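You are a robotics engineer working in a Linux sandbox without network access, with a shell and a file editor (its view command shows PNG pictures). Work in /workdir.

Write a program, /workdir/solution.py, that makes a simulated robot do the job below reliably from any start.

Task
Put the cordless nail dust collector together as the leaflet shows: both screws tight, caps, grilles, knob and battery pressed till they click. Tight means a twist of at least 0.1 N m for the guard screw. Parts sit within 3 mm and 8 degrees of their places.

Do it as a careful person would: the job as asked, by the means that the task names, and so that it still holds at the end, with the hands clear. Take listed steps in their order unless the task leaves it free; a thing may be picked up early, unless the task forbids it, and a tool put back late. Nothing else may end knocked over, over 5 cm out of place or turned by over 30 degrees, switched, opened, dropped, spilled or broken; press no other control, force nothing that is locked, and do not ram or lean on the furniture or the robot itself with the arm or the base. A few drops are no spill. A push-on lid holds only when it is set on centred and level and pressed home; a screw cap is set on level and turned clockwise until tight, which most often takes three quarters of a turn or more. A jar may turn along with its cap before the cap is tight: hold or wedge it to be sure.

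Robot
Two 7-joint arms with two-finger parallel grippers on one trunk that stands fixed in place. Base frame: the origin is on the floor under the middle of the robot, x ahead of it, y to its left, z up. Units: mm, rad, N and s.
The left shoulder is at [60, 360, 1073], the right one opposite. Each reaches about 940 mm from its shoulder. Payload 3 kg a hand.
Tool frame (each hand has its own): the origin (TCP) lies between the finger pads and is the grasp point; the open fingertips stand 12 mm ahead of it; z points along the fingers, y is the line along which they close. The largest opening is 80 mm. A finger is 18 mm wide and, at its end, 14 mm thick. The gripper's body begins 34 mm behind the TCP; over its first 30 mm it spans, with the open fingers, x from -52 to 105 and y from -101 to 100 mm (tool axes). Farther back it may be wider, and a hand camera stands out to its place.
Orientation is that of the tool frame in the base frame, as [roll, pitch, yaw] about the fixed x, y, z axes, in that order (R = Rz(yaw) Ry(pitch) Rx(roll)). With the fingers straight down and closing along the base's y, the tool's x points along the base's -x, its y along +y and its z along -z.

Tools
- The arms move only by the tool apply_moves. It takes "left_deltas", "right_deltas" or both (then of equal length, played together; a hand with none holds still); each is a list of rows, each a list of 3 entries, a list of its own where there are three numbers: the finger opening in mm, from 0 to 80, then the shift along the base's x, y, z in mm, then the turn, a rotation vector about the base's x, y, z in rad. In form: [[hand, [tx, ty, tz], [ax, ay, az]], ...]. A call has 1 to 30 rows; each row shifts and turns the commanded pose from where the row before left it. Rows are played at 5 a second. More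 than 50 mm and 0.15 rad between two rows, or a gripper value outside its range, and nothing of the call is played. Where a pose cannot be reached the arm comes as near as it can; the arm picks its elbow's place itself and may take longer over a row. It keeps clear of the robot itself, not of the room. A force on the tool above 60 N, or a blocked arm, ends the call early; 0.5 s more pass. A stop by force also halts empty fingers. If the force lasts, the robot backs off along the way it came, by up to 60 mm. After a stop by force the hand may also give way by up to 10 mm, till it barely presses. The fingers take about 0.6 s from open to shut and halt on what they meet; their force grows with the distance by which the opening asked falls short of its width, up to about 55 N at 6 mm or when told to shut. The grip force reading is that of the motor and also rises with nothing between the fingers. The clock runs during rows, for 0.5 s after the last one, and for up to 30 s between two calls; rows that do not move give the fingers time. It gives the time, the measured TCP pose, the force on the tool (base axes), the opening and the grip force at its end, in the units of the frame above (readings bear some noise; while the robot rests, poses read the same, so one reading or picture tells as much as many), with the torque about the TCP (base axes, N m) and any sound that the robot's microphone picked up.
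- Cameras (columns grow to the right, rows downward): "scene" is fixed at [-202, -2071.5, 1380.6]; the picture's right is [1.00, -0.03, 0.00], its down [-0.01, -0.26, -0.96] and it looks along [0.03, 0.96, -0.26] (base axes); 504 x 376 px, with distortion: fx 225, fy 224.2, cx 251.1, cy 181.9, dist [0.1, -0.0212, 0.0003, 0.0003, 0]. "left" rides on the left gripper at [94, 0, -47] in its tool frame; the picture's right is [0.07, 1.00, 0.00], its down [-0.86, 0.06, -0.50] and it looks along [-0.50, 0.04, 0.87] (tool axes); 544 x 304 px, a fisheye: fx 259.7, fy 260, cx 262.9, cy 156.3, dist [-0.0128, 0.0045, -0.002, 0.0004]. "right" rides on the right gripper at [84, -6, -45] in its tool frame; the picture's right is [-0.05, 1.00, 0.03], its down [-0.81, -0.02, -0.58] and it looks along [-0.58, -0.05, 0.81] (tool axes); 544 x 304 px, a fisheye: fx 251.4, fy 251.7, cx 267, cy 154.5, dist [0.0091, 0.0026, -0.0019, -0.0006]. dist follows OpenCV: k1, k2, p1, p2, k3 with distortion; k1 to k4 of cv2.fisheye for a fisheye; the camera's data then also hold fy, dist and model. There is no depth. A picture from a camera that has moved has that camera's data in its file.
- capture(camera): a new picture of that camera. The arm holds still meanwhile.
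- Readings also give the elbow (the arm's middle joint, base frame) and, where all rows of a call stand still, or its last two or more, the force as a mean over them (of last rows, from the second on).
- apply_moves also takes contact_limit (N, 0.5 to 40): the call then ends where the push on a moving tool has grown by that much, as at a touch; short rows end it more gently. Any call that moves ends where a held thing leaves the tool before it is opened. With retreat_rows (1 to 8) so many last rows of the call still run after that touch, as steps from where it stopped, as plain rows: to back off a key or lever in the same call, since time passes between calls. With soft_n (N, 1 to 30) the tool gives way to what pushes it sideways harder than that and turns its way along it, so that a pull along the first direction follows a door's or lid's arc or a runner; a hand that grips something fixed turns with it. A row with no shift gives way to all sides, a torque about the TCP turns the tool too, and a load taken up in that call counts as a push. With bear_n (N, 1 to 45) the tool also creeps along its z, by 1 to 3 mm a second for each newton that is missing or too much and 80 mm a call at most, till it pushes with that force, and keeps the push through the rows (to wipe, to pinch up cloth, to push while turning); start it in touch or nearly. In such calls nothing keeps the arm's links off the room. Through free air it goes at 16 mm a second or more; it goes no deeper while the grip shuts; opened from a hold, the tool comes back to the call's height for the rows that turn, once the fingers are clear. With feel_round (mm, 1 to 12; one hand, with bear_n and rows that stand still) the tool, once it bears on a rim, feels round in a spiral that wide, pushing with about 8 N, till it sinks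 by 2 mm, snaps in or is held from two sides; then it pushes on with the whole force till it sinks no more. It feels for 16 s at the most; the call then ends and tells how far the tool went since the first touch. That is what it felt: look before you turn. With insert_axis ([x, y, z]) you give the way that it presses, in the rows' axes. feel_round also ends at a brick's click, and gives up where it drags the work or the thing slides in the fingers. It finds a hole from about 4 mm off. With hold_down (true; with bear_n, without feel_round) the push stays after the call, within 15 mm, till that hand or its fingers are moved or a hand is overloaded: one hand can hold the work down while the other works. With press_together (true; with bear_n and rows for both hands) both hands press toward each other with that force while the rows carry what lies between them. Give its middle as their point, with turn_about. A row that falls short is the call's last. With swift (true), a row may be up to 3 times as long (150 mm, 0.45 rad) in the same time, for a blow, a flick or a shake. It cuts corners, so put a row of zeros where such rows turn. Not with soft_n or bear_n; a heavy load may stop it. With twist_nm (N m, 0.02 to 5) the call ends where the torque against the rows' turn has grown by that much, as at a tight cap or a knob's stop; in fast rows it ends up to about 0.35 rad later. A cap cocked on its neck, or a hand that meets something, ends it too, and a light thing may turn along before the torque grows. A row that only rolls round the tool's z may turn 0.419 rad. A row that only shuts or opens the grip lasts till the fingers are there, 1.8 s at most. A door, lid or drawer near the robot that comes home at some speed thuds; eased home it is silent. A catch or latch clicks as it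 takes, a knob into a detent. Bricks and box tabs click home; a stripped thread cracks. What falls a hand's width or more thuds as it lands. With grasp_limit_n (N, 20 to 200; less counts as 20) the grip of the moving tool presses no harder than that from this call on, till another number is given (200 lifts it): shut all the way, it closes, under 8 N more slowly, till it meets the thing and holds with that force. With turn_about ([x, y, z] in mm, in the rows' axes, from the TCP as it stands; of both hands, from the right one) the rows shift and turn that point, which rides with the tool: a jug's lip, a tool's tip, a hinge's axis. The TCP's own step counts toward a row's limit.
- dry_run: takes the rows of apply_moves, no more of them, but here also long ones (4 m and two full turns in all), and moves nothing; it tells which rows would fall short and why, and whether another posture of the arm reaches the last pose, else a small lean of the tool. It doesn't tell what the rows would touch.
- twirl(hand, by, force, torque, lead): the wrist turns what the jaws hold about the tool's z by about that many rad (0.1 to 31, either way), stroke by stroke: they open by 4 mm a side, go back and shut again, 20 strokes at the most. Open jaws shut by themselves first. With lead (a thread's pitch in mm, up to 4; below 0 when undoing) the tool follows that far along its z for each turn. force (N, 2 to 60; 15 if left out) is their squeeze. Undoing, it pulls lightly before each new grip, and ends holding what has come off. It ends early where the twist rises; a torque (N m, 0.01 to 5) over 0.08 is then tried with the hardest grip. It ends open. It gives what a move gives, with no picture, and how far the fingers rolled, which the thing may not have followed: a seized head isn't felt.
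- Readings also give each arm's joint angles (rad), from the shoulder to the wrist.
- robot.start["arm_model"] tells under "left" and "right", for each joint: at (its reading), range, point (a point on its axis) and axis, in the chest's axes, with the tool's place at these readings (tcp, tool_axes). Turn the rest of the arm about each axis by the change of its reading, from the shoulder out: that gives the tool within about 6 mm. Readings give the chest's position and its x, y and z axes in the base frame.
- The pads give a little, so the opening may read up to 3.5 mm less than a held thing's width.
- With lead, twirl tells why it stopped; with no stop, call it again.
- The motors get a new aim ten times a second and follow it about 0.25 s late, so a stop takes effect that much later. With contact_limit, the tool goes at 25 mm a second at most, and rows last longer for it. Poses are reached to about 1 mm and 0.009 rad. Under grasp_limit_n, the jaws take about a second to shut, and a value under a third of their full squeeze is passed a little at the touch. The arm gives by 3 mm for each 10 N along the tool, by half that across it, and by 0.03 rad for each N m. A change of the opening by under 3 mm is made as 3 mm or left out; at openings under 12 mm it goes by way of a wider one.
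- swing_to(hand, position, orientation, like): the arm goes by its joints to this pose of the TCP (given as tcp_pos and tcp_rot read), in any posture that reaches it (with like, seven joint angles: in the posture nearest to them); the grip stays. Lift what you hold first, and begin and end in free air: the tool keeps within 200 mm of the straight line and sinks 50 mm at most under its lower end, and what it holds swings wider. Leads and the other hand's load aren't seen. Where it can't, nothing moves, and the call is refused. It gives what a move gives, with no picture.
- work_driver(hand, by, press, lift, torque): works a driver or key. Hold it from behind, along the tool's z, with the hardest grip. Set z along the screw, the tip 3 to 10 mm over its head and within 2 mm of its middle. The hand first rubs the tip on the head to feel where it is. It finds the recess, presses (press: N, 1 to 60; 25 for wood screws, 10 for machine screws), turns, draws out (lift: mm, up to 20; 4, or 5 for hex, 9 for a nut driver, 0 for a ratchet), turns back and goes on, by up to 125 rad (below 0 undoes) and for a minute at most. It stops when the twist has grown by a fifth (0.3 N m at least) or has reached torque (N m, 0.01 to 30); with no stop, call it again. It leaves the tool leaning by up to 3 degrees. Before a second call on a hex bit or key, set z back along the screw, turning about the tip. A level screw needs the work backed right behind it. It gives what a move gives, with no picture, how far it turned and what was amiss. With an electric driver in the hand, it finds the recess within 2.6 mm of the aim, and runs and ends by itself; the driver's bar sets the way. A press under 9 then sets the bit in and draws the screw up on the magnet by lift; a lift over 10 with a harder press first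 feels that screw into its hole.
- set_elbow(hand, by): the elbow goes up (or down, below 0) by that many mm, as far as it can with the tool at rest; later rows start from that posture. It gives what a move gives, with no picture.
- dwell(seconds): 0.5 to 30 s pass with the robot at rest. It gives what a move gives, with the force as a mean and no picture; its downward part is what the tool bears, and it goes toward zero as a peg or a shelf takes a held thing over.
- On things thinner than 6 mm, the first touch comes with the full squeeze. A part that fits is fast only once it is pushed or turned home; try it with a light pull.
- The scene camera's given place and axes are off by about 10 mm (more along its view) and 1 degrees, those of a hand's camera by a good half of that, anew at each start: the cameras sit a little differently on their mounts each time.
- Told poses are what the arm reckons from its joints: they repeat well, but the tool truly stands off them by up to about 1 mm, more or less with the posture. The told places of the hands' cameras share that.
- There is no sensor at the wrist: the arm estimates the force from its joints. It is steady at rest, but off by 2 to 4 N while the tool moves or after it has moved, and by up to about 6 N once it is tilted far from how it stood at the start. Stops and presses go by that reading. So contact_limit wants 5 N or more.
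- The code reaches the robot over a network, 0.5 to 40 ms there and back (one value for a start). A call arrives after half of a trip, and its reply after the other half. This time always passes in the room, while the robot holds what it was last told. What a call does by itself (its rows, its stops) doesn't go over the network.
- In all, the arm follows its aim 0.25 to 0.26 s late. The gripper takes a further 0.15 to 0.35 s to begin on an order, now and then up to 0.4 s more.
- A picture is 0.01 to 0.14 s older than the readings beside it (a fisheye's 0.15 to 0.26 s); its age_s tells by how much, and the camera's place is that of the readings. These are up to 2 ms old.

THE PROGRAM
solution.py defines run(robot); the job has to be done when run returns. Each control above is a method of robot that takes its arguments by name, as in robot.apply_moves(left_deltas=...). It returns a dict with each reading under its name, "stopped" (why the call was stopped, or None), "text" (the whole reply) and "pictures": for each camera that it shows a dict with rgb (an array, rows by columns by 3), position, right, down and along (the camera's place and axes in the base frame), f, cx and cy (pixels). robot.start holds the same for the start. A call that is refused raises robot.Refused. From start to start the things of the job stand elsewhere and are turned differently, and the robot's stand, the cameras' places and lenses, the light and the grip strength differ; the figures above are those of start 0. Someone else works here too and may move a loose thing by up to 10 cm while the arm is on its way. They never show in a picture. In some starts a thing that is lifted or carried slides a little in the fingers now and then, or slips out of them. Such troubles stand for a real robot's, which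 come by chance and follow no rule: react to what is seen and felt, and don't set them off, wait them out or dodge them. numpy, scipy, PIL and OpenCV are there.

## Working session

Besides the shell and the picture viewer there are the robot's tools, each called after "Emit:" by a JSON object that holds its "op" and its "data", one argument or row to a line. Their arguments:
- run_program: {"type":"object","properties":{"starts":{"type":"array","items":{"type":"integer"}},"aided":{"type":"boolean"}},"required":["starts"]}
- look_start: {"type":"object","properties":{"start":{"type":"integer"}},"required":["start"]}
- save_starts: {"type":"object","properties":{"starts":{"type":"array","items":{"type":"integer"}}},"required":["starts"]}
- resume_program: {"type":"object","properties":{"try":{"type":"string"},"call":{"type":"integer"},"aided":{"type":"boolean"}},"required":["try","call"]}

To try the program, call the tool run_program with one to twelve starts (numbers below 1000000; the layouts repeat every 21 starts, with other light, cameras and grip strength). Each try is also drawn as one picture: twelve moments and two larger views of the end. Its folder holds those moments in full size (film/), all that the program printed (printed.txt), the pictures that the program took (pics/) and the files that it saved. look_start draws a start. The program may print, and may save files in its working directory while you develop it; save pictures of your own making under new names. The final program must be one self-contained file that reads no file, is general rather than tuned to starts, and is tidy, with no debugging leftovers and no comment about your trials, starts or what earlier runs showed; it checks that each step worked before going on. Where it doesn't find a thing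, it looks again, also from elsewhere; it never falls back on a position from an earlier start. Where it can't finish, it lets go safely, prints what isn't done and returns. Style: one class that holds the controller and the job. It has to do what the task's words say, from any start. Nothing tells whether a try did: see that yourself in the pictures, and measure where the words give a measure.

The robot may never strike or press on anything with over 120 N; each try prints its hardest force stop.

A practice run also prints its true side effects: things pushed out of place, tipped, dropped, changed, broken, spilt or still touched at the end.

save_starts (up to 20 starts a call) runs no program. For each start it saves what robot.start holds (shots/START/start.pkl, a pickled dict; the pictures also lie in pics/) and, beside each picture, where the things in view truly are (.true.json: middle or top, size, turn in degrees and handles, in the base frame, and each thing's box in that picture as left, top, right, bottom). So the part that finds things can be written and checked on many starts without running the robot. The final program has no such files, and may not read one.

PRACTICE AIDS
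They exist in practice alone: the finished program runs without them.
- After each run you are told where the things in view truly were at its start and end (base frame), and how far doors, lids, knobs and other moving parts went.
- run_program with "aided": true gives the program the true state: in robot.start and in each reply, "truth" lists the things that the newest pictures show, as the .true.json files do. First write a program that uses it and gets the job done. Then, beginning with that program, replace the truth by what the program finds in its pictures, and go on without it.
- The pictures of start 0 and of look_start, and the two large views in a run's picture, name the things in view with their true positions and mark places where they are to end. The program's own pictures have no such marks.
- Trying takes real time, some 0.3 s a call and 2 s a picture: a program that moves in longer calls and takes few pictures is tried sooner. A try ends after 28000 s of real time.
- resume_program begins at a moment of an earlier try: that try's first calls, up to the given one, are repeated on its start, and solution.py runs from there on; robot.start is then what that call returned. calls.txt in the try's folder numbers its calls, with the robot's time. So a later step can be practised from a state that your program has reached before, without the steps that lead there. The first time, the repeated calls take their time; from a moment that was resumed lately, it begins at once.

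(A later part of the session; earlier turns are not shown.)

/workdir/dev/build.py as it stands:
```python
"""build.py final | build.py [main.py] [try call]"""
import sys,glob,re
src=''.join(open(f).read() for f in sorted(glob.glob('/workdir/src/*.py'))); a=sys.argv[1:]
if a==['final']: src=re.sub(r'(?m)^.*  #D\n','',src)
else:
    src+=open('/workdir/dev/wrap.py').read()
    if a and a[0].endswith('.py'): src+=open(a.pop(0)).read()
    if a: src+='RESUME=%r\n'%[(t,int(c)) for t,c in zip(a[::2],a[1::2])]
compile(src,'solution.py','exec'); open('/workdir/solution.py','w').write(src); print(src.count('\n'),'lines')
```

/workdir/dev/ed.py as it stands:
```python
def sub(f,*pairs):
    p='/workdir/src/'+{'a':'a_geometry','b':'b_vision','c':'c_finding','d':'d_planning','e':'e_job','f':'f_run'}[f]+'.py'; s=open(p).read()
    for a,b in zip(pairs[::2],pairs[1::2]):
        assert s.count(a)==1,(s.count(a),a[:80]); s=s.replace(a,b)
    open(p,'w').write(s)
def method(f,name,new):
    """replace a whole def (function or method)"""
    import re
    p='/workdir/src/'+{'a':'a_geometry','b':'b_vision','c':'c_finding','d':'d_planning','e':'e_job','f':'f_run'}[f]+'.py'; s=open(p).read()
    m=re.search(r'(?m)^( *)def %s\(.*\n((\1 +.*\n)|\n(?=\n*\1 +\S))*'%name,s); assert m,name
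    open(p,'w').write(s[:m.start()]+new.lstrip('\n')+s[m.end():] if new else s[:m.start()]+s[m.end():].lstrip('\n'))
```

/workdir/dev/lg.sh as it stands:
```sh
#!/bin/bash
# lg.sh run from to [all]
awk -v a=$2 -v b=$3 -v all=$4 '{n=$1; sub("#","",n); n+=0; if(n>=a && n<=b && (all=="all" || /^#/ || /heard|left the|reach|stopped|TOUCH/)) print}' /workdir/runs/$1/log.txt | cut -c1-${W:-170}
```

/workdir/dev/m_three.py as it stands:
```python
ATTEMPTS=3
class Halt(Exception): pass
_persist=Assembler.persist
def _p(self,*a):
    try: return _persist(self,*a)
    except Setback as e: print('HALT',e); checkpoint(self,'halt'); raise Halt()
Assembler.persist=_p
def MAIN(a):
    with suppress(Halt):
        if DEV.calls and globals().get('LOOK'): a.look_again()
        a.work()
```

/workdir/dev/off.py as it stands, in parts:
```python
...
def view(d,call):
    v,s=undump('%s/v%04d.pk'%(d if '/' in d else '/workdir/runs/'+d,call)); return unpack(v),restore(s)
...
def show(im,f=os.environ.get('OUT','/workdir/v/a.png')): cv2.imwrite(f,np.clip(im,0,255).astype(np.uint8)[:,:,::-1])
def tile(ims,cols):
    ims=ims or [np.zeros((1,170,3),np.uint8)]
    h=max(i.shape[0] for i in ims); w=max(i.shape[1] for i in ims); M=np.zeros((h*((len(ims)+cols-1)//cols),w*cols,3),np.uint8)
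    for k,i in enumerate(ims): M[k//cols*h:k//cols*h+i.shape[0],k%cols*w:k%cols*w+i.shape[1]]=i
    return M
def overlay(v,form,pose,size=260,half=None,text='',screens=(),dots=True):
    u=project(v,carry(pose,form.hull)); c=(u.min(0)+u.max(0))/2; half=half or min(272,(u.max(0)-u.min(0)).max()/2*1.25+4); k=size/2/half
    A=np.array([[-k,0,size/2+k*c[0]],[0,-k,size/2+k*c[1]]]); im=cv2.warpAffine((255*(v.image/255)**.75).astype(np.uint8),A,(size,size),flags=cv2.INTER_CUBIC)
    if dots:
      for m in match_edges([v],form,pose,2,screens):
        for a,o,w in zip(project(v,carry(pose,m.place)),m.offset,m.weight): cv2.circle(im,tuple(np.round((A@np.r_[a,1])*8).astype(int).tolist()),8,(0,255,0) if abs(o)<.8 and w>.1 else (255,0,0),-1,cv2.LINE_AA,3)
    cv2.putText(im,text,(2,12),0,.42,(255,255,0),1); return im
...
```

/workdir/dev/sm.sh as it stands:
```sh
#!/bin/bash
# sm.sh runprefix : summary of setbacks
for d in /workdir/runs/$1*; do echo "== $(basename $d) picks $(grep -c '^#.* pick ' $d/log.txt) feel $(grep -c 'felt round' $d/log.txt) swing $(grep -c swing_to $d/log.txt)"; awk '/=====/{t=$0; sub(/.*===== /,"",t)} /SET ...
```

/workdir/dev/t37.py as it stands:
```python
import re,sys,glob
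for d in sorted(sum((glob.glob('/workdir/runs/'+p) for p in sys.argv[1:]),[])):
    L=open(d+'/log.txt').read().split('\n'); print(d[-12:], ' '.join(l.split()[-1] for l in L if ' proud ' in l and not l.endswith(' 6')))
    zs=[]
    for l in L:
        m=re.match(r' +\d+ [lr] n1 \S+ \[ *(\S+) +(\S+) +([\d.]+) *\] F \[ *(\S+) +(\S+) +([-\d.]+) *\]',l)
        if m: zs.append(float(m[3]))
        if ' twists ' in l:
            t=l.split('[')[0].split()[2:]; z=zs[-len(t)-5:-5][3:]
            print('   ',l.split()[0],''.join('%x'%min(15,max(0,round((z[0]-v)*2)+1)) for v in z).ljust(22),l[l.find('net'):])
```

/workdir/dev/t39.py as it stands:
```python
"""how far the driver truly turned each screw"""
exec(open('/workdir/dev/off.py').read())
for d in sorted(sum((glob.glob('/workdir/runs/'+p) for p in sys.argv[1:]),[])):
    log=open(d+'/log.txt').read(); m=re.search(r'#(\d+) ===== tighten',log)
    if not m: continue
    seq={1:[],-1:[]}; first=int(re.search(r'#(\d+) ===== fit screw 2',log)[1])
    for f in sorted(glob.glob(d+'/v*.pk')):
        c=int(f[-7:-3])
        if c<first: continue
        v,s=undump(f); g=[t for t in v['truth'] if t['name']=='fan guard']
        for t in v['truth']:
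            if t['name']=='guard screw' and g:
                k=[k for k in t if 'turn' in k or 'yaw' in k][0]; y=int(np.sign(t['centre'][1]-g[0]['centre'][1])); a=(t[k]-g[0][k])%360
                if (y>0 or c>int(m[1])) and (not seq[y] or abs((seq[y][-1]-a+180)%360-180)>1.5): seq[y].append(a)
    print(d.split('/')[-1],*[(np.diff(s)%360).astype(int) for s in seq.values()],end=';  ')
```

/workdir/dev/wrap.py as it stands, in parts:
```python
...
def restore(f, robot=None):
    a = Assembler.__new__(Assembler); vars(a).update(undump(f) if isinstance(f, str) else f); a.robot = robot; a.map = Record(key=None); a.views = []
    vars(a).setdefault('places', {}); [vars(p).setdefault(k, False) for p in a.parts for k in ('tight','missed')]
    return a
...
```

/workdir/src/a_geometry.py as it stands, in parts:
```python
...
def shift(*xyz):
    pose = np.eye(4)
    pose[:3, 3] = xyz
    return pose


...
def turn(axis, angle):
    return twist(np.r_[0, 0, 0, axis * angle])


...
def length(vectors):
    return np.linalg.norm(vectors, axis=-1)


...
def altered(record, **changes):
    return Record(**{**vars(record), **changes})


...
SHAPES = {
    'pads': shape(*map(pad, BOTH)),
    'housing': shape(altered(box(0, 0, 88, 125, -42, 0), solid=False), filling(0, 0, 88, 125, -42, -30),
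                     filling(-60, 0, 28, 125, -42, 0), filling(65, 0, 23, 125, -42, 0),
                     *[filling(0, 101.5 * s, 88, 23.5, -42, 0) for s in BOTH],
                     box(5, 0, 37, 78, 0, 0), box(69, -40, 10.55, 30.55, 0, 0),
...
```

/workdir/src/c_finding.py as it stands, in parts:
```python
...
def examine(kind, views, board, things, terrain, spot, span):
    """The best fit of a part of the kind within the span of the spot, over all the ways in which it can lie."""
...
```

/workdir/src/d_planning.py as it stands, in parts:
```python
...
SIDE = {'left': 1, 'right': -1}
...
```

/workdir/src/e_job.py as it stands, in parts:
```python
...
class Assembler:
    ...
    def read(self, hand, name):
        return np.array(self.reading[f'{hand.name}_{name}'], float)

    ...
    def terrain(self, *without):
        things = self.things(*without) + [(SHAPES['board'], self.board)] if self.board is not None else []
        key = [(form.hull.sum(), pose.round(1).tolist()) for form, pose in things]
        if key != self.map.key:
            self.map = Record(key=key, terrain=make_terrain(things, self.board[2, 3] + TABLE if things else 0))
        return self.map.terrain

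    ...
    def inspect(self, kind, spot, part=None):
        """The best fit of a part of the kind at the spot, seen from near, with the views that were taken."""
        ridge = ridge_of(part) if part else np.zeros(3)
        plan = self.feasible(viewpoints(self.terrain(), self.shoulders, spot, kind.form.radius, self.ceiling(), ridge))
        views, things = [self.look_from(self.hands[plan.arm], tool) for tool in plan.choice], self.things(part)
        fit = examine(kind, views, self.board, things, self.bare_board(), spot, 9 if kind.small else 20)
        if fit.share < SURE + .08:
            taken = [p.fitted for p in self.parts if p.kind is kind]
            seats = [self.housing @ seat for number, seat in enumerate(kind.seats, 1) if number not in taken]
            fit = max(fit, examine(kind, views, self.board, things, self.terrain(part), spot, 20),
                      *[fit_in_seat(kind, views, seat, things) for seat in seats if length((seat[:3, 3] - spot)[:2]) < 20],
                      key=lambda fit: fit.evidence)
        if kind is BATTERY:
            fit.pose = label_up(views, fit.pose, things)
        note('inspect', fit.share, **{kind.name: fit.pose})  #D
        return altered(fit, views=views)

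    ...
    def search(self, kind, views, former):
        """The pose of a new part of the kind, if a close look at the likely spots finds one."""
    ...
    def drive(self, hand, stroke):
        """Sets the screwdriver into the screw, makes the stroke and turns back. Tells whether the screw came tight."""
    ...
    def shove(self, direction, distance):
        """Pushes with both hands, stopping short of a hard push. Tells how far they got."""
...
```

```bash
cd /workdir && cat > dev/t40.py <<'E'
"""zoomed views of a part: run:kind:call,call ..."""
exec(open('/workdir/dev/off.py').read())
ims=[]
for s in sys.argv[1:]:
    d,k,cs=s.split(':'); cs=list(map(int,cs.split(',')))
    l=[l for l in open('runs/%s/log.txt'%d) if l.startswith('#%d '%cs[1]) and k+'@' in l][0]; c=np.array(re.search(k+r'@\[([^]]*)\]',l)[1].split(),float)
    for n in cs:
        v,a=view(d,n); ims.append(overlay(v,SHAPES[k],shift(*c-SHAPES[k].middle),250,max(60,2.5*SHAPES[k].radius),'%s %d'%(d,n),dots=False))
show(tile(ims,6))
E
python3 dev/t40.py 047_start22:screw:296,298,301 047_start25:screw:314,316,318; W=150 dev/lg.sh 047_start22 306 380 | grep screw | grep -v find | head -8; W=150 dev/lg.sh 047_start25 20 380 | grep "inspect.*screw\|plan screw"
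```

```text
#331 inspect 0.52 screw@[ 513. -149.  743.] err[-0.1 -0.8  0.7] t74/74
#336 inspect 0.71 screw@[ 513. -149.  743.] err[-0.1 -0.8  0.7] t74/74
#336 plan screw 12.54 right 23 [  35. -308.  -40.] <[ 513. -146.  751.] [-0.  0.] -4> <[ 655. -350.  751.] [-0. -0.] 91>
#338 pick screw right <[ 513. -146.  751.] [-0.  0.] -4> 0.75 81 [ 0.8 -0.4  0. ] screw@[ 513. -149.  743.] err[-0.1 -0.8  0.7] t74/74
#350 inspect 0.74 screw@[ 656. -351.  743.] err[-0.1 -0.8  0.7] t74/74
#350 plan screw 2.89 right 2 direct <[ 645. -349.  751.] [ 0. -0.] -7> <[ 636. -140.  802.] [64. 38.] -59>
#352 pick screw right <[ 645. -349.  751.] [ 0. -0.] -7> 0.83 55 [0.4 0.  0. ] screw@[ 656. -351.  743.] err[-0.1 -0.8  0.7] t74/74
#357 held 0.87 31 [0.8 0.  0. ] [ 0. -0.  0.] screw@[ 633. -136.  823.] err[ 0.4 -0.1  0.2] t0/2
#39 inspect 0.50 screw@[ 678. -452.  744.] err[ 1.   1.  -0.1] t74/74
#43 inspect 0.58 screw@[ 674. -416.  744.] err[ 0.8  0.6 -0.1] t74/74
#47 inspect 0.51 screw@[ 678. -453.  744.] err[ 1.4 -0.1  0.1] t77/74
#51 inspect 0.11 screw@[ 622. -539.  753.] err[-55.2 -85.5   9.1] t56/74
#55 inspect 0.22 screw@[ 617. -570.  733.] err[ -60.3 -117.1  -10.8] t59/74
#59 inspect 0.05 screw@[ 705. -375.  756.] err[32.2 42.  11.7] t32/74
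#63 inspect 0.14 screw@[890.8   2.4 731.9] t74
#67 inspect 0.45 screw@[ 679. -451.  747.] err[1.6 2.3 2.5] t43/74
#72 inspect 0.09 screw@[619. 307. 740.] err[-53.6 724.3  -4.3] t38/74
#76 inspect 0.17 screw@[581. 306. 744.] err[-92.4 722.6  -0.2] t74/74
#81 inspect 0 screw@[ 738. -181.  793.] err[ 65.4 236.3  49.4] t0/74
#220 plan screw 4.05 right 2 direct <[ 581. -404.  752.] [-0.  0.] -60> <[654. -30. 803.] [-70. -23.] 108>
#220 plan screw 13.08 right 55 [-60. 282. -40.] <[ 592. -449.  754.] [ 6. 14.] 156> <[603. 162. 754.] [13.  7.] 118>
#225 inspect 0.62 screw@[ 590. -415.  744.] err[ 0.6  0.4 -0.1] t74/74
#225 plan screw 4.05 right 2 direct <[ 584. -405.  752.] [-0.  0.] -60> <[654. -30. 803.] [-70. -23.] 108>
#316 inspect 0.46 screw@[ 593. -453.  746.] err[-0.3 -1.5  2.2] t48/74
#316 plan screw 11.66 right 13 [-56. 295. -40.] <[ 595. -452.  757.] [ 7. 14.] -20> <[602. 157. 754.] [13.  7.] 118>
#348 inspect 0.55 screw@[ 587. -456.  745.] err[0.3 0.  0.5] t66/74
#352 inspect 0.63 screw@[ 587. -456.  744.] err[ 0.3  0.  -0.1] t74/74
#352 plan screw 9.94 right 35 [ -62. -342.  -40.] <[ 588. -453.  752.] [-0.  0.] 45> <[ 565. -463.  752.] [-0. -0.] 118>
#366 inspect 0.54 screw@[ 568. -464.  744.] err[ 1.6  1.1 -0.1] t74/74
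#366 plan screw 2.42 right 2 direct <[ 561. -454.  752.] [-0.  0.] -56> <[ 650. -228.  803.] [73. 10.] -82>
```

View /workdir/v/a.png

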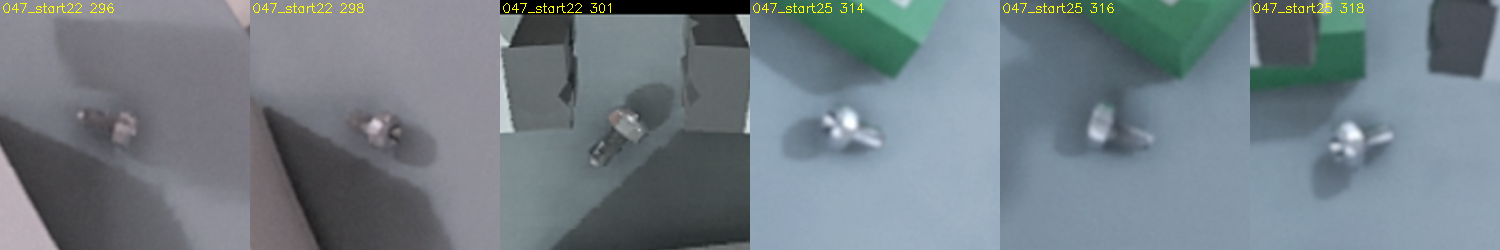

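```bash
cd /workdir && cat > /tmp/e.py <<'E'
exec(open('/workdir/dev/ed.py').read())
sub('e', "            fit = max(fit, examine(kind, views, self.board, things, self.terrain(part), spot, 20),",
 "            fit = max(altered(fit, evidence=1.15 * fit.evidence),\n                      examine(kind, views, self.board, things, self.terrain(part), spot, 20),")
E
python3 /tmp/e.py; python3 dev/build.py dev/m_three.py
cat > dev/fake.py <<'E'
"""smoke test of drive/shove with an ideal robot"""
exec(open('/workdir/dev/off.py').read())
class Fake:
    class Refused(Exception): pass
    def __init__(s,r): s.r=dict(r); s.n=0
    def apply_moves(s,**k):
        s.n+=1
        for h in SIDE:
            for w,t,a in k.get(h+'_deltas',[]):
                assert length(np.array(t))<=50 and length(np.array(a))<=.42
                s.r[h+'_tcp_pos']=list(np.add(s.r[h+'_tcp_pos'],t)); s.r[h+'_tcp_rot']=list((Rotation.from_rotvec(a)*Rotation.from_euler('xyz',s.r[h+'_tcp_rot'])).as_euler('xyz'))
        if len(k.get('left_deltas',[]))*len(k.get('right_deltas',[])): assert len(k['left_deltas'])==len(k['right_deltas'])
        s.r.update(text='',stopped=None); return dict(s.r)
a=restore('runs/047_start28/ck0844.pk'); a.robot=Fake(a.reading); h=a.hands[1]
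print(a.shove(X,70),a.robot.n)
print(a.drive(h,np.array([h.aim@turn(Z,10*k) for k in range(11)])),a.robot.n)
E
python3 dev/fake.py
```

```text
2038 lines
71.02058750000054 4
False 37
```

```bash
cd /workdir && ls && wc -l src/* && head -5 solution.py
```

```text
dev
pics
runs
shots
solution.py
src
start0
v
   224 src/a_geometry.py
   263 src/b_vision.py
   207 src/c_finding.py
   389 src/d_planning.py
   818 src/e_job.py
    55 src/f_run.py
  1956 total
"""Puts the cordless nail dust collector together.

Lengths are in mm, forces in N, and angles in degrees unless a name says otherwise.
A pose is a 4 x 4 matrix in the robot's base frame.
"""
```

Emit:
{"op": "run_program", "data": {
  "starts": [28,30,31,33,36,37,38],
  "aided": true
}}

```text
start 28: the program ran to its end; ended at 1670 s after 895 calls; force stops 0; side effects: none; picture: runs/048_start28/film.png
truly, at the start (base frame, mm): fan guard middle [829.0, 283.0, 742.0], turned 128.0 degrees; fan wheel middle [688.0, 317.0, 739.0], turned -173.0 degrees; filter cartridge middle [838.0, -253.0, 740.0], turned -109.0 degrees; fan wheel middle [707.0, 224.0, 739.0], turned 7.0 degrees; filter cartridge middle [812.0, -385.0, 740.0], turned -34.0 degrees; wrist rest middle [552.0, 250.0, 741.0], turned 102.0 degrees; hub cap middle [599.0, -27.0, 735.0], turned -106.0 degrees; guard screw middle [587.0, -90.0, 734.0], turned 50.0 degrees; filter grille middle [813.0, -481.0, 735.0], turned -85.0 degrees; hub cap middle [702.0, 88.0, 735.0], turned 120.0 degrees; filter grille middle [692.0, -457.0, 735.0], turned -8.0 degrees; speed knob middle [641.0, -392.0, 738.0], turned 106.0 degrees; battery pack middle [584.0, -210.0, 740.0], turned -180.0 degrees; cross screwdriver middle [602.0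, -369.0, 745.0], turned -90.0 degrees; dust collector housing middle [723.0, -80.0, 756.0], turned -90.0 degrees; dust collector board middle [718.0, -80.0, 732.0], turned -90.0 degrees
truly, at the end (base frame, mm): fan guard middle [655.0, -80.0, 784.0], turned 89.0 degrees; filter cartridge middle [655.0, -121.0, 786.0], turned -90.0 degrees; filter cartridge middle [656.0, -38.0, 786.0], turned 89.0 degrees; wrist rest middle [584.0, -79.0, 779.0], turned 90.0 degrees; guard screw middle [656.0, 14.0, 772.0], turned 53.0 degrees; filter grille middle [655.0, -121.0, 794.0], turned -90.0 degrees; guard screw middle [655.0, -174.0, 772.0], turned -121.0 degrees; filter grille middle [656.0, -38.0, 794.0], turned -91.0 degrees; speed knob middle [720.0, -10.0, 781.0], turned 157.0 degrees; battery pack middle [719.0, -120.0, 771.0], turned 90.0 degrees; dust collector housing middle [650.0, -80.0, 756.0], turned -90.0 degrees; dust collector board middle [646.0, -79.0, 732.0], turned -90.0 degrees; cross screwdriver middle [529.0, -370.0, 745.0], turned -90.0 degrees
HALT the board does not slide
sim 1670 real 2875 cpu 305 calls 895 rss 517

start 30: the program ran to its end; ended at 1247 s after 705 calls; force stops 0; side effects: none; picture: runs/048_start30/film.png
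truly, at the start (base frame, mm): fan guard middle [807.0, 122.0, 743.0], turned -90.0 degrees; fan wheel middle [703.0, 270.0, 740.0], turned 74.0 degrees; filter cartridge middle [859.0, -461.0, 741.0], turned 149.0 degrees; fan wheel middle [691.0, 91.0, 740.0], turned 136.0 degrees; filter cartridge middle [733.0, -447.0, 741.0], turned -17.0 degrees; wrist rest middle [569.0, 172.0, 747.0], turned 71.0 degrees; hub cap middle [646.0, 43.0, 736.0], turned 74.0 degrees; filter grille middle [820.0, -599.0, 737.0], turned 34.0 degrees; hub cap middle [592.0, 37.0, 736.0], turned 137.0 degrees; guard screw middle [684.0, -453.0, 735.0], turned -56.0 degrees; filter grille middle [714.0, -606.0, 736.0], turned 125.0 degrees; speed knob middle [596.0, -138.0, 739.0], turned -24.0 degrees; battery pack middle [586.0, -262.0, 741.0], turned 177.0 degrees; cross screwdriver middle [597.0, -450.0, 747.0], turned -91.0 degrees; dust collector housing middle [719.0, -161.0, 758.0], turned -91.0 degrees; dust collector board middle [714.0, -161.0, 733.0], turned -91.0 degrees
truly, at the end (base frame, mm): fan guard middle [723.0, -162.0, 785.0], turned -90.0 degrees; filter cartridge middle [724.0, -203.0, 787.0], turned -89.0 degrees; filter cartridge middle [724.0, -121.0, 787.0], turned 90.0 degrees; wrist rest middle [652.0, -162.0, 781.0], turned 90.0 degrees; guard screw middle [723.0, -68.0, 774.0], turned 64.0 degrees; filter grille middle [724.0, -203.0, 795.0], turned -89.0 degrees; guard screw middle [724.0, -256.0, 774.0], turned -143.0 degrees; filter grille middle [723.0, -121.0, 796.0], turned 90.0 degrees; speed knob middle [787.0, -92.0, 782.0], turned 27.0 degrees; battery pack middle [788.0, -202.0, 772.0], turned -89.0 degrees; cross screwdriver middle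 [594.0, -451.0, 746.0], turned -91.0 degrees
sim 1248 real 2314 cpu 195 calls 705 rss 531

start 31: the program ran to its end; ended at 1628 s after 937 calls; force stops 0; side effects: none; picture: runs/048_start31/film.png
truly, at the start (base frame, mm): fan guard middle [864.0, 234.0, 748.0], turned -2.0 degrees; fan wheel middle [589.0, 34.0, 745.0], turned -23.0 degrees; filter cartridge middle [838.0, -265.0, 745.0], turned -94.0 degrees; fan wheel middle [567.0, 305.0, 745.0], turned 55.0 degrees; filter cartridge middle [689.0, -484.0, 745.0], turned -94.0 degrees; wrist rest middle [691.0, 294.0, 753.0], turned 52.0 degrees; hub cap middle [617.0, 124.0, 741.0], turned 72.0 degrees; filter grille middle [871.0, -483.0, 741.0], turned 105.0 degrees; hub cap middle [767.0, 87.0, 741.0], turned -16.0 degrees; guard screw middle [599.0, -121.0, 740.0], turned -99.0 degrees; filter grille middle [581.0, -184.0, 741.0], turned -81.0 degrees; speed knob middle [740.0, -288.0, 744.0], turned 114.0 degrees; battery pack middle [691.0, -383.0, 746.0], turned 0.0 degrees; cross screwdriver middle [633.0, -382.0, 751.0], turned -88.0 degrees; dust collector housing middle [744.0, -89.0, 762.0], turned -88.0 degrees; dust collector board middle [739.0, -89.0, 738.0], turned -88.0 degrees
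truly, at the end (base frame, mm): fan guard middle [748.0, -89.0, 790.0], turned 92.0 degrees; filter cartridge middle [747.0, -48.0, 791.0], turned -88.0 degrees; filter cartridge middle [749.0, -131.0, 791.0], turned -88.0 degrees; wrist rest middle [676.0, -91.0, 785.0], turned 92.0 degrees; guard screw middle [751.0, -183.0, 778.0], turned -144.0 degrees; filter grille middle [749.0, -131.0, 800.0], turned 92.0 degrees; guard screw middle [745.0, 5.0, 778.0], turned 26.0 degrees; filter grille middle [747.0, -48.0, 800.0], turned 92.0 degrees; speed knob middle [809.0, -17.0, 787.0], turned 157.0 degrees; battery pack middle [813.0, -127.0, 777.0], turned 92.0 degrees; cross screwdriver middle [637.0, -386.0, 751.0], turned -90.0 degrees
sim 1628 real 3034 cpu 269 calls 937 rss 532

start 33: the program ran to its end; ended at 1377 s after 515 calls; force stops 0; side effects: dx board hangs over the edge; picture: runs/048_start33/film.png
truly, at the start (base frame, mm): fan guard middle [897.0, 218.0, 744.0], turned 104.0 degrees; fan wheel middle [730.0, 268.0, 741.0], turned -149.0 degrees; filter cartridge middle [807.0, -326.0, 742.0], turned -155.0 degrees; fan wheel middle [713.0, 149.0, 741.0], turned -138.0 degrees; filter cartridge middle [884.0, -413.0, 742.0], turned -175.0 degrees; wrist rest middle [632.0, 195.0, 750.0], turned 90.0 degrees; hub cap middle [594.0, -22.0, 737.0], turned -176.0 degrees; guard screw middle [597.0, -236.0, 736.0], turned -168.0 degrees; filter grille middle [832.0, -544.0, 737.0], turned 120.0 degrees; hub cap middle [587.0, 199.0, 737.0], turned -120.0 degrees; guard screw middle [697.0, -583.0, 724.0], turned 36.0 degrees; filter grille middle [746.0, -474.0, 737.0], turned -83.0 degrees; speed knob middle [594.0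, -103.0, 740.0], turned -89.0 degrees; battery pack middle [714.0, -394.0, 742.0], turned -14.0 degrees; dust collector housing middle [744.0, -114.0, 758.0], turned -90.0 degrees; dust collector board middle [739.0, -114.0, 734.0], turned -90.0 degrees
truly, at the end (base frame, mm): fan guard middle [659.0, -113.0, 786.0], turned 90.0 degrees; fan wheel middle [659.0, -72.0, 753.0], turned 173.0 degrees; filter cartridge middle [720.0, -325.0, 742.0], turned -155.0 degrees; fan wheel middle [660.0, -154.0, 753.0], turned -85.0 degrees; filter cartridge middle [799.0, -412.0, 742.0], turned -174.0 degrees; wrist rest middle [540.0, 195.0, 750.0], turned 90.0 degrees; hub cap middle [659.0, -155.0, 767.0], turned 154.0 degrees; filter grille middle [750.0, -543.0, 737.0], turned 121.0 degrees; hub cap middle [659.0, -73.0, 767.0], turned 126.0 degrees; guard screw middle [697.0, -583.0, 724.0], turned 36.0 degrees; filter grille middle [662.0, -474.0, 737.0], turned -82.0 degrees; speed knob middle [504.0, -104.0, 740.0], turned -89.0 degrees; battery pack middle [628.0, -394.0, 742.0], turned -13.0 degrees; dust collector housing middle [654.0, -114.0, 758.0], turned -89.0 degrees; dust collector board middle [648.0, -114.0, 734.0], turned -89.0 degrees; cross screwdriver middle [538.0, -406.0, 747.0], turned -89.0 degrees
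HALT the grip missed
sim 1376 real 2376 cpu 647 calls 515 rss 536

start 36: the program ran to its end; ended at 938 s after 406 calls; force stops 0; side effects: dx board hangs over the edge; the hand isn't clear of dx screw1; picture: runs/048_start36/film.png
truly, at the start (base frame, mm): fan guard middle [825.0, 268.0, 734.0], turned -79.0 degrees; fan wheel middle [663.0, 389.0, 731.0], turned 34.0 degrees; filter cartridge middle [795.0, -214.0, 732.0], turned 26.0 degrees; fan wheel middle [702.0, 248.0, 731.0], turned -161.0 degrees; filter cartridge middle [915.0, -323.0, 732.0], turned 177.0 degrees; wrist rest middle [593.0, 45.0, 739.0], turned 97.0 degrees; hub cap middle [661.0, 127.0, 727.0], turned 137.0 degrees; guard screw middle [714.0, -251.0, 727.0], turned -120.0 degrees; filter grille middle [928.0, -434.0, 728.0], turned -60.0 degrees; hub cap middle [880.0, 124.0, 727.0], turned -89.0 degrees; guard screw middle [732.0, -364.0, 727.0], turned -84.0 degrees; filter grille middle [805.0, -474.0, 726.0], turned 155.0 degrees; speed knob middle [744.0, -327.0, 730.0], turned 144.0 degrees; battery pack middle [817.0, -297.0, 745.0], turned 104.0 degrees; cross screwdriver middle [678.0, -328.0, 738.0], turned -85.0 degrees; dust collector housing middle [770.0, -28.0, 749.0], turned -85.0 degrees
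truly, at the end (base frame, mm): fan guard middle [686.0, -38.0, 776.0], turned -85.0 degrees; fan wheel middle [682.0, 3.0, 743.0], turned -15.0 degrees; filter cartridge middle [705.0, -223.0, 732.0], turned 26.0 degrees; fan wheel middle [690.0, -79.0, 743.0], turned 122.0 degrees; filter cartridge middle [826.0, -332.0, 732.0], turned 177.0 degrees; wrist rest middle [503.0, 37.0, 739.0], turned 97.0 degrees; guard screw middle [678.0, 56.0, 765.0], turned -45.0 degrees; filter grille middle [840.0, -443.0, 728.0], turned -60.0 degrees; hub cap middle [683.0, 3.0, 758.0], turned 15.0 degrees; guard screw middle [724.0, -387.0, 730.0], turned -60.0 degrees; filter grille middle [719.0, -484.0, 726.0], turned 158.0 degrees; speed knob middle [655.0, -336.0, 730.0], turned 144.0 degrees; battery pack middle [726.0, -307.0, 745.0], turned 104.0 degrees; cross screwdriver middle [587.0, -338.0, 738.0], turned -84.0 degrees; dust collector housing middle [681.0, -38.0, 749.0], turned -85.0 degrees; dust collector board middle [674.0, -38.0, 724.0], turned -85.0 degrees
HALT the grip missed
sim 938 real 1748 cpu 397 calls 406 rss 537

start 37: the program ran to its end; ended at 1517 s after 825 calls; force stops 0; side effects: none; picture: runs/048_start37/film.png
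truly, at the start (base frame, mm): fan guard middle [855.0, 283.0, 748.0], turned 97.0 degrees; fan wheel middle [731.0, 404.0, 745.0], turned -52.0 degrees; filter cartridge middle [843.0, -203.0, 746.0], turned -68.0 degrees; fan wheel middle [736.0, 267.0, 745.0], turned -62.0 degrees; filter cartridge middle [604.0, -126.0, 746.0], turned 20.0 degrees; wrist rest middle [624.0, 377.0, 751.0], turned -91.0 degrees; hub cap middle [552.0, 154.0, 729.0], turned 112.0 degrees; filter grille middle [888.0, -436.0, 739.0], turned 150.0 degrees; hub cap middle [610.0, 126.0, 741.0], turned -157.0 degrees; guard screw middle [774.0, -301.0, 741.0], turned 82.0 degrees; filter grille middle [855.0, -322.0, 742.0], turned -160.0 degrees; speed knob middle [674.0, -327.0, 744.0], turned -32.0 degrees; battery pack middle [791.0, -390.0, 746.0], turned -80.0 degrees; cross screwdriver middle [611.0, -305.0, 752.0], turned -92.0 degrees; dust collector housing middle [743.0, -20.0, 763.0], turned -92.0 degrees; dust collector board middle [738.0, -20.0, 738.0], turned -92.0 degrees
truly, at the end (base frame, mm): fan guard middle [746.0, -21.0, 790.0], turned 88.0 degrees; filter cartridge middle [744.0, -62.0, 792.0], turned -92.0 degrees; filter cartridge middle [748.0, 20.0, 792.0], turned 88.0 degrees; wrist rest middle [674.0, -18.0, 786.0], turned 88.0 degrees; guard screw middle [742.0, -115.0, 779.0], turned -127.0 degrees; filter grille middle [744.0, -62.0, 801.0], turned 88.0 degrees; guard screw middle [750.0, 73.0, 779.0], turned 53.0 degrees; filter grille middle [748.0, 20.0, 801.0], turned 88.0 degrees; speed knob middle [813.0, 47.0, 787.0], turned -33.0 degrees; battery pack middle [808.0, -63.0, 778.0], turned -93.0 degrees; cross screwdriver middle [611.0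, -306.0, 752.0], turned -93.0 degrees
sim 1517 real 2692 cpu 285 calls 825 rss 538

start 38: the program ran to its end; ended at 1276 s after 735 calls; force stops 0; side effects: none; picture: runs/048_start38/film.png
truly, at the start (base frame, mm): fan guard middle [867.0, 241.0, 742.0], turned 106.0 degrees; fan wheel middle [754.0, 279.0, 739.0], turned 116.0 degrees; filter cartridge middle [784.0, -362.0, 740.0], turned 165.0 degrees; fan wheel middle [826.0, 51.0, 739.0], turned -95.0 degrees; filter cartridge middle [780.0, -482.0, 740.0], turned -135.0 degrees; wrist rest middle [689.0, 117.0, 748.0], turned -145.0 degrees; hub cap middle [595.0, -55.0, 735.0], turned -76.0 degrees; guard screw middle [583.0, -252.0, 734.0], turned 133.0 degrees; filter grille middle [755.0, -581.0, 735.0], turned -62.0 degrees; hub cap middle [592.0, -146.0, 735.0], turned -131.0 degrees; filter grille middle [656.0, -562.0, 735.0], turned -111.0 degrees; speed knob middle [641.0, -391.0, 738.0], turned 117.0 degrees; battery pack middle [700.0, -436.0, 740.0], turned 53.0 degrees; cross screwdriver middle [590.0, -423.0, 745.0], turned -96.0 degrees; dust collector housing middle [740.0, -147.0, 756.0], turned -96.0 degrees; dust collector board middle [735.0, -147.0, 732.0], turned -96.0 degrees
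truly, at the end (base frame, mm): fan guard middle [745.0, -148.0, 784.0], turned 84.0 degrees; filter cartridge middle [750.0, -107.0, 786.0], turned -96.0 degrees; filter cartridge middle [740.0, -189.0, 786.0], turned -96.0 degrees; wrist rest middle [674.0, -140.0, 779.0], turned -96.0 degrees; guard screw middle [735.0, -242.0, 772.0], turned -126.0 degrees; filter grille middle [740.0, -189.0, 794.0], turned -96.0 degrees; guard screw middle [755.0, -55.0, 772.0], turned 64.0 degrees; filter grille middle [750.0, -107.0, 794.0], turned -96.0 degrees; speed knob middle [816.0, -86.0, 781.0], turned 157.0 degrees; battery pack middle [804.0, -195.0, 771.0], turned 84.0 degrees; cross screwdriver middle [596.0, -425.0, 745.0], turned -96.0 degrees
sim 1276 real 2474 cpu 202 calls 735 rss 540
```

```bash
cd /workdir; dev/sm.sh 048; python3 dev/t39.py '048*'; python3 dev/t37.py '048*' | cut -c1-200
```

```text
== 048_start28 picks 21 feel 1 swing 0
[fit grille 1] #599 SETBACK it slipped out of the fingers
[push the board back] #827 SETBACK the board does not slide
[push the board back] #861 SETBACK the board does not slide
[push the board back] #895 SETBACK the board does not slide
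== 048_start30 picks 17 feel 1 swing 0
== 048_start31 picks 17 feel 3 swing 0
[fit rest 1] #846 SETBACK it is no longer there
== 048_start33 picks 7 feel 0 swing 0
[find the parts] #85 SETBACK a screw is nowhere to be seen
[fit screw 2] #385 SETBACK it is no longer there
[fit screw 2] #449 SETBACK it is no longer there
[fit screw 2] #515 SETBACK the grip missed
== 048_start36 picks 11 feel 0 swing 0
[fit screw 1] #183 SETBACK it slipped out of the fingers
[fit screw 2] #333 SETBACK it slipped out of the fingers
[fit screw 2] #369 SETBACK the grip missed
[fit screw 2] #406 SETBACK the grip missed
== 048_start37 picks 20 feel 1 swing 0
[fit grille 2] #643 SETBACK it is no longer there
== 048_start38 picks 16 feel 1 swing 0
048_start28 [330] [338];  048_start30 [305] [328];  048_start31 [355 346 354] [348 353 344];  048_start37 [ 93 267  93 267  93 338] [345];  048_start38 [328] [323];  /048_start28 0.29 0.14
    #454 11111111111113333333   net 0.63
    #495 111111111112333433333  net 0.56
/048_start30 -0.10 -0.10
    #395 111111111112333444334  net 0.49
    #430 133323333333322        net 0.60
/048_start31 -0.06 0.21
    #426 111111111112221268876  net 0.08
    #454 11233333               net 0.28
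    #481 1113344                net 0.42
    #518 111111111111244444     net 0.12
    #555 111111111111111333     net 0.21
    #592 11222222222224444      net 0.24
    #616 1111                   net 0.34
/048_start33 0.21
/048_start36 -0.10
/048_start37 -0.30 0.05
    #492 111111111111001233333  net 0.32
    #532 11111111111123333333   net 0.61
/048_start38 -0.14 -0.04
    #419 100011112222111122     net 0.41
    #457 111110001222222222     net 0.43
```

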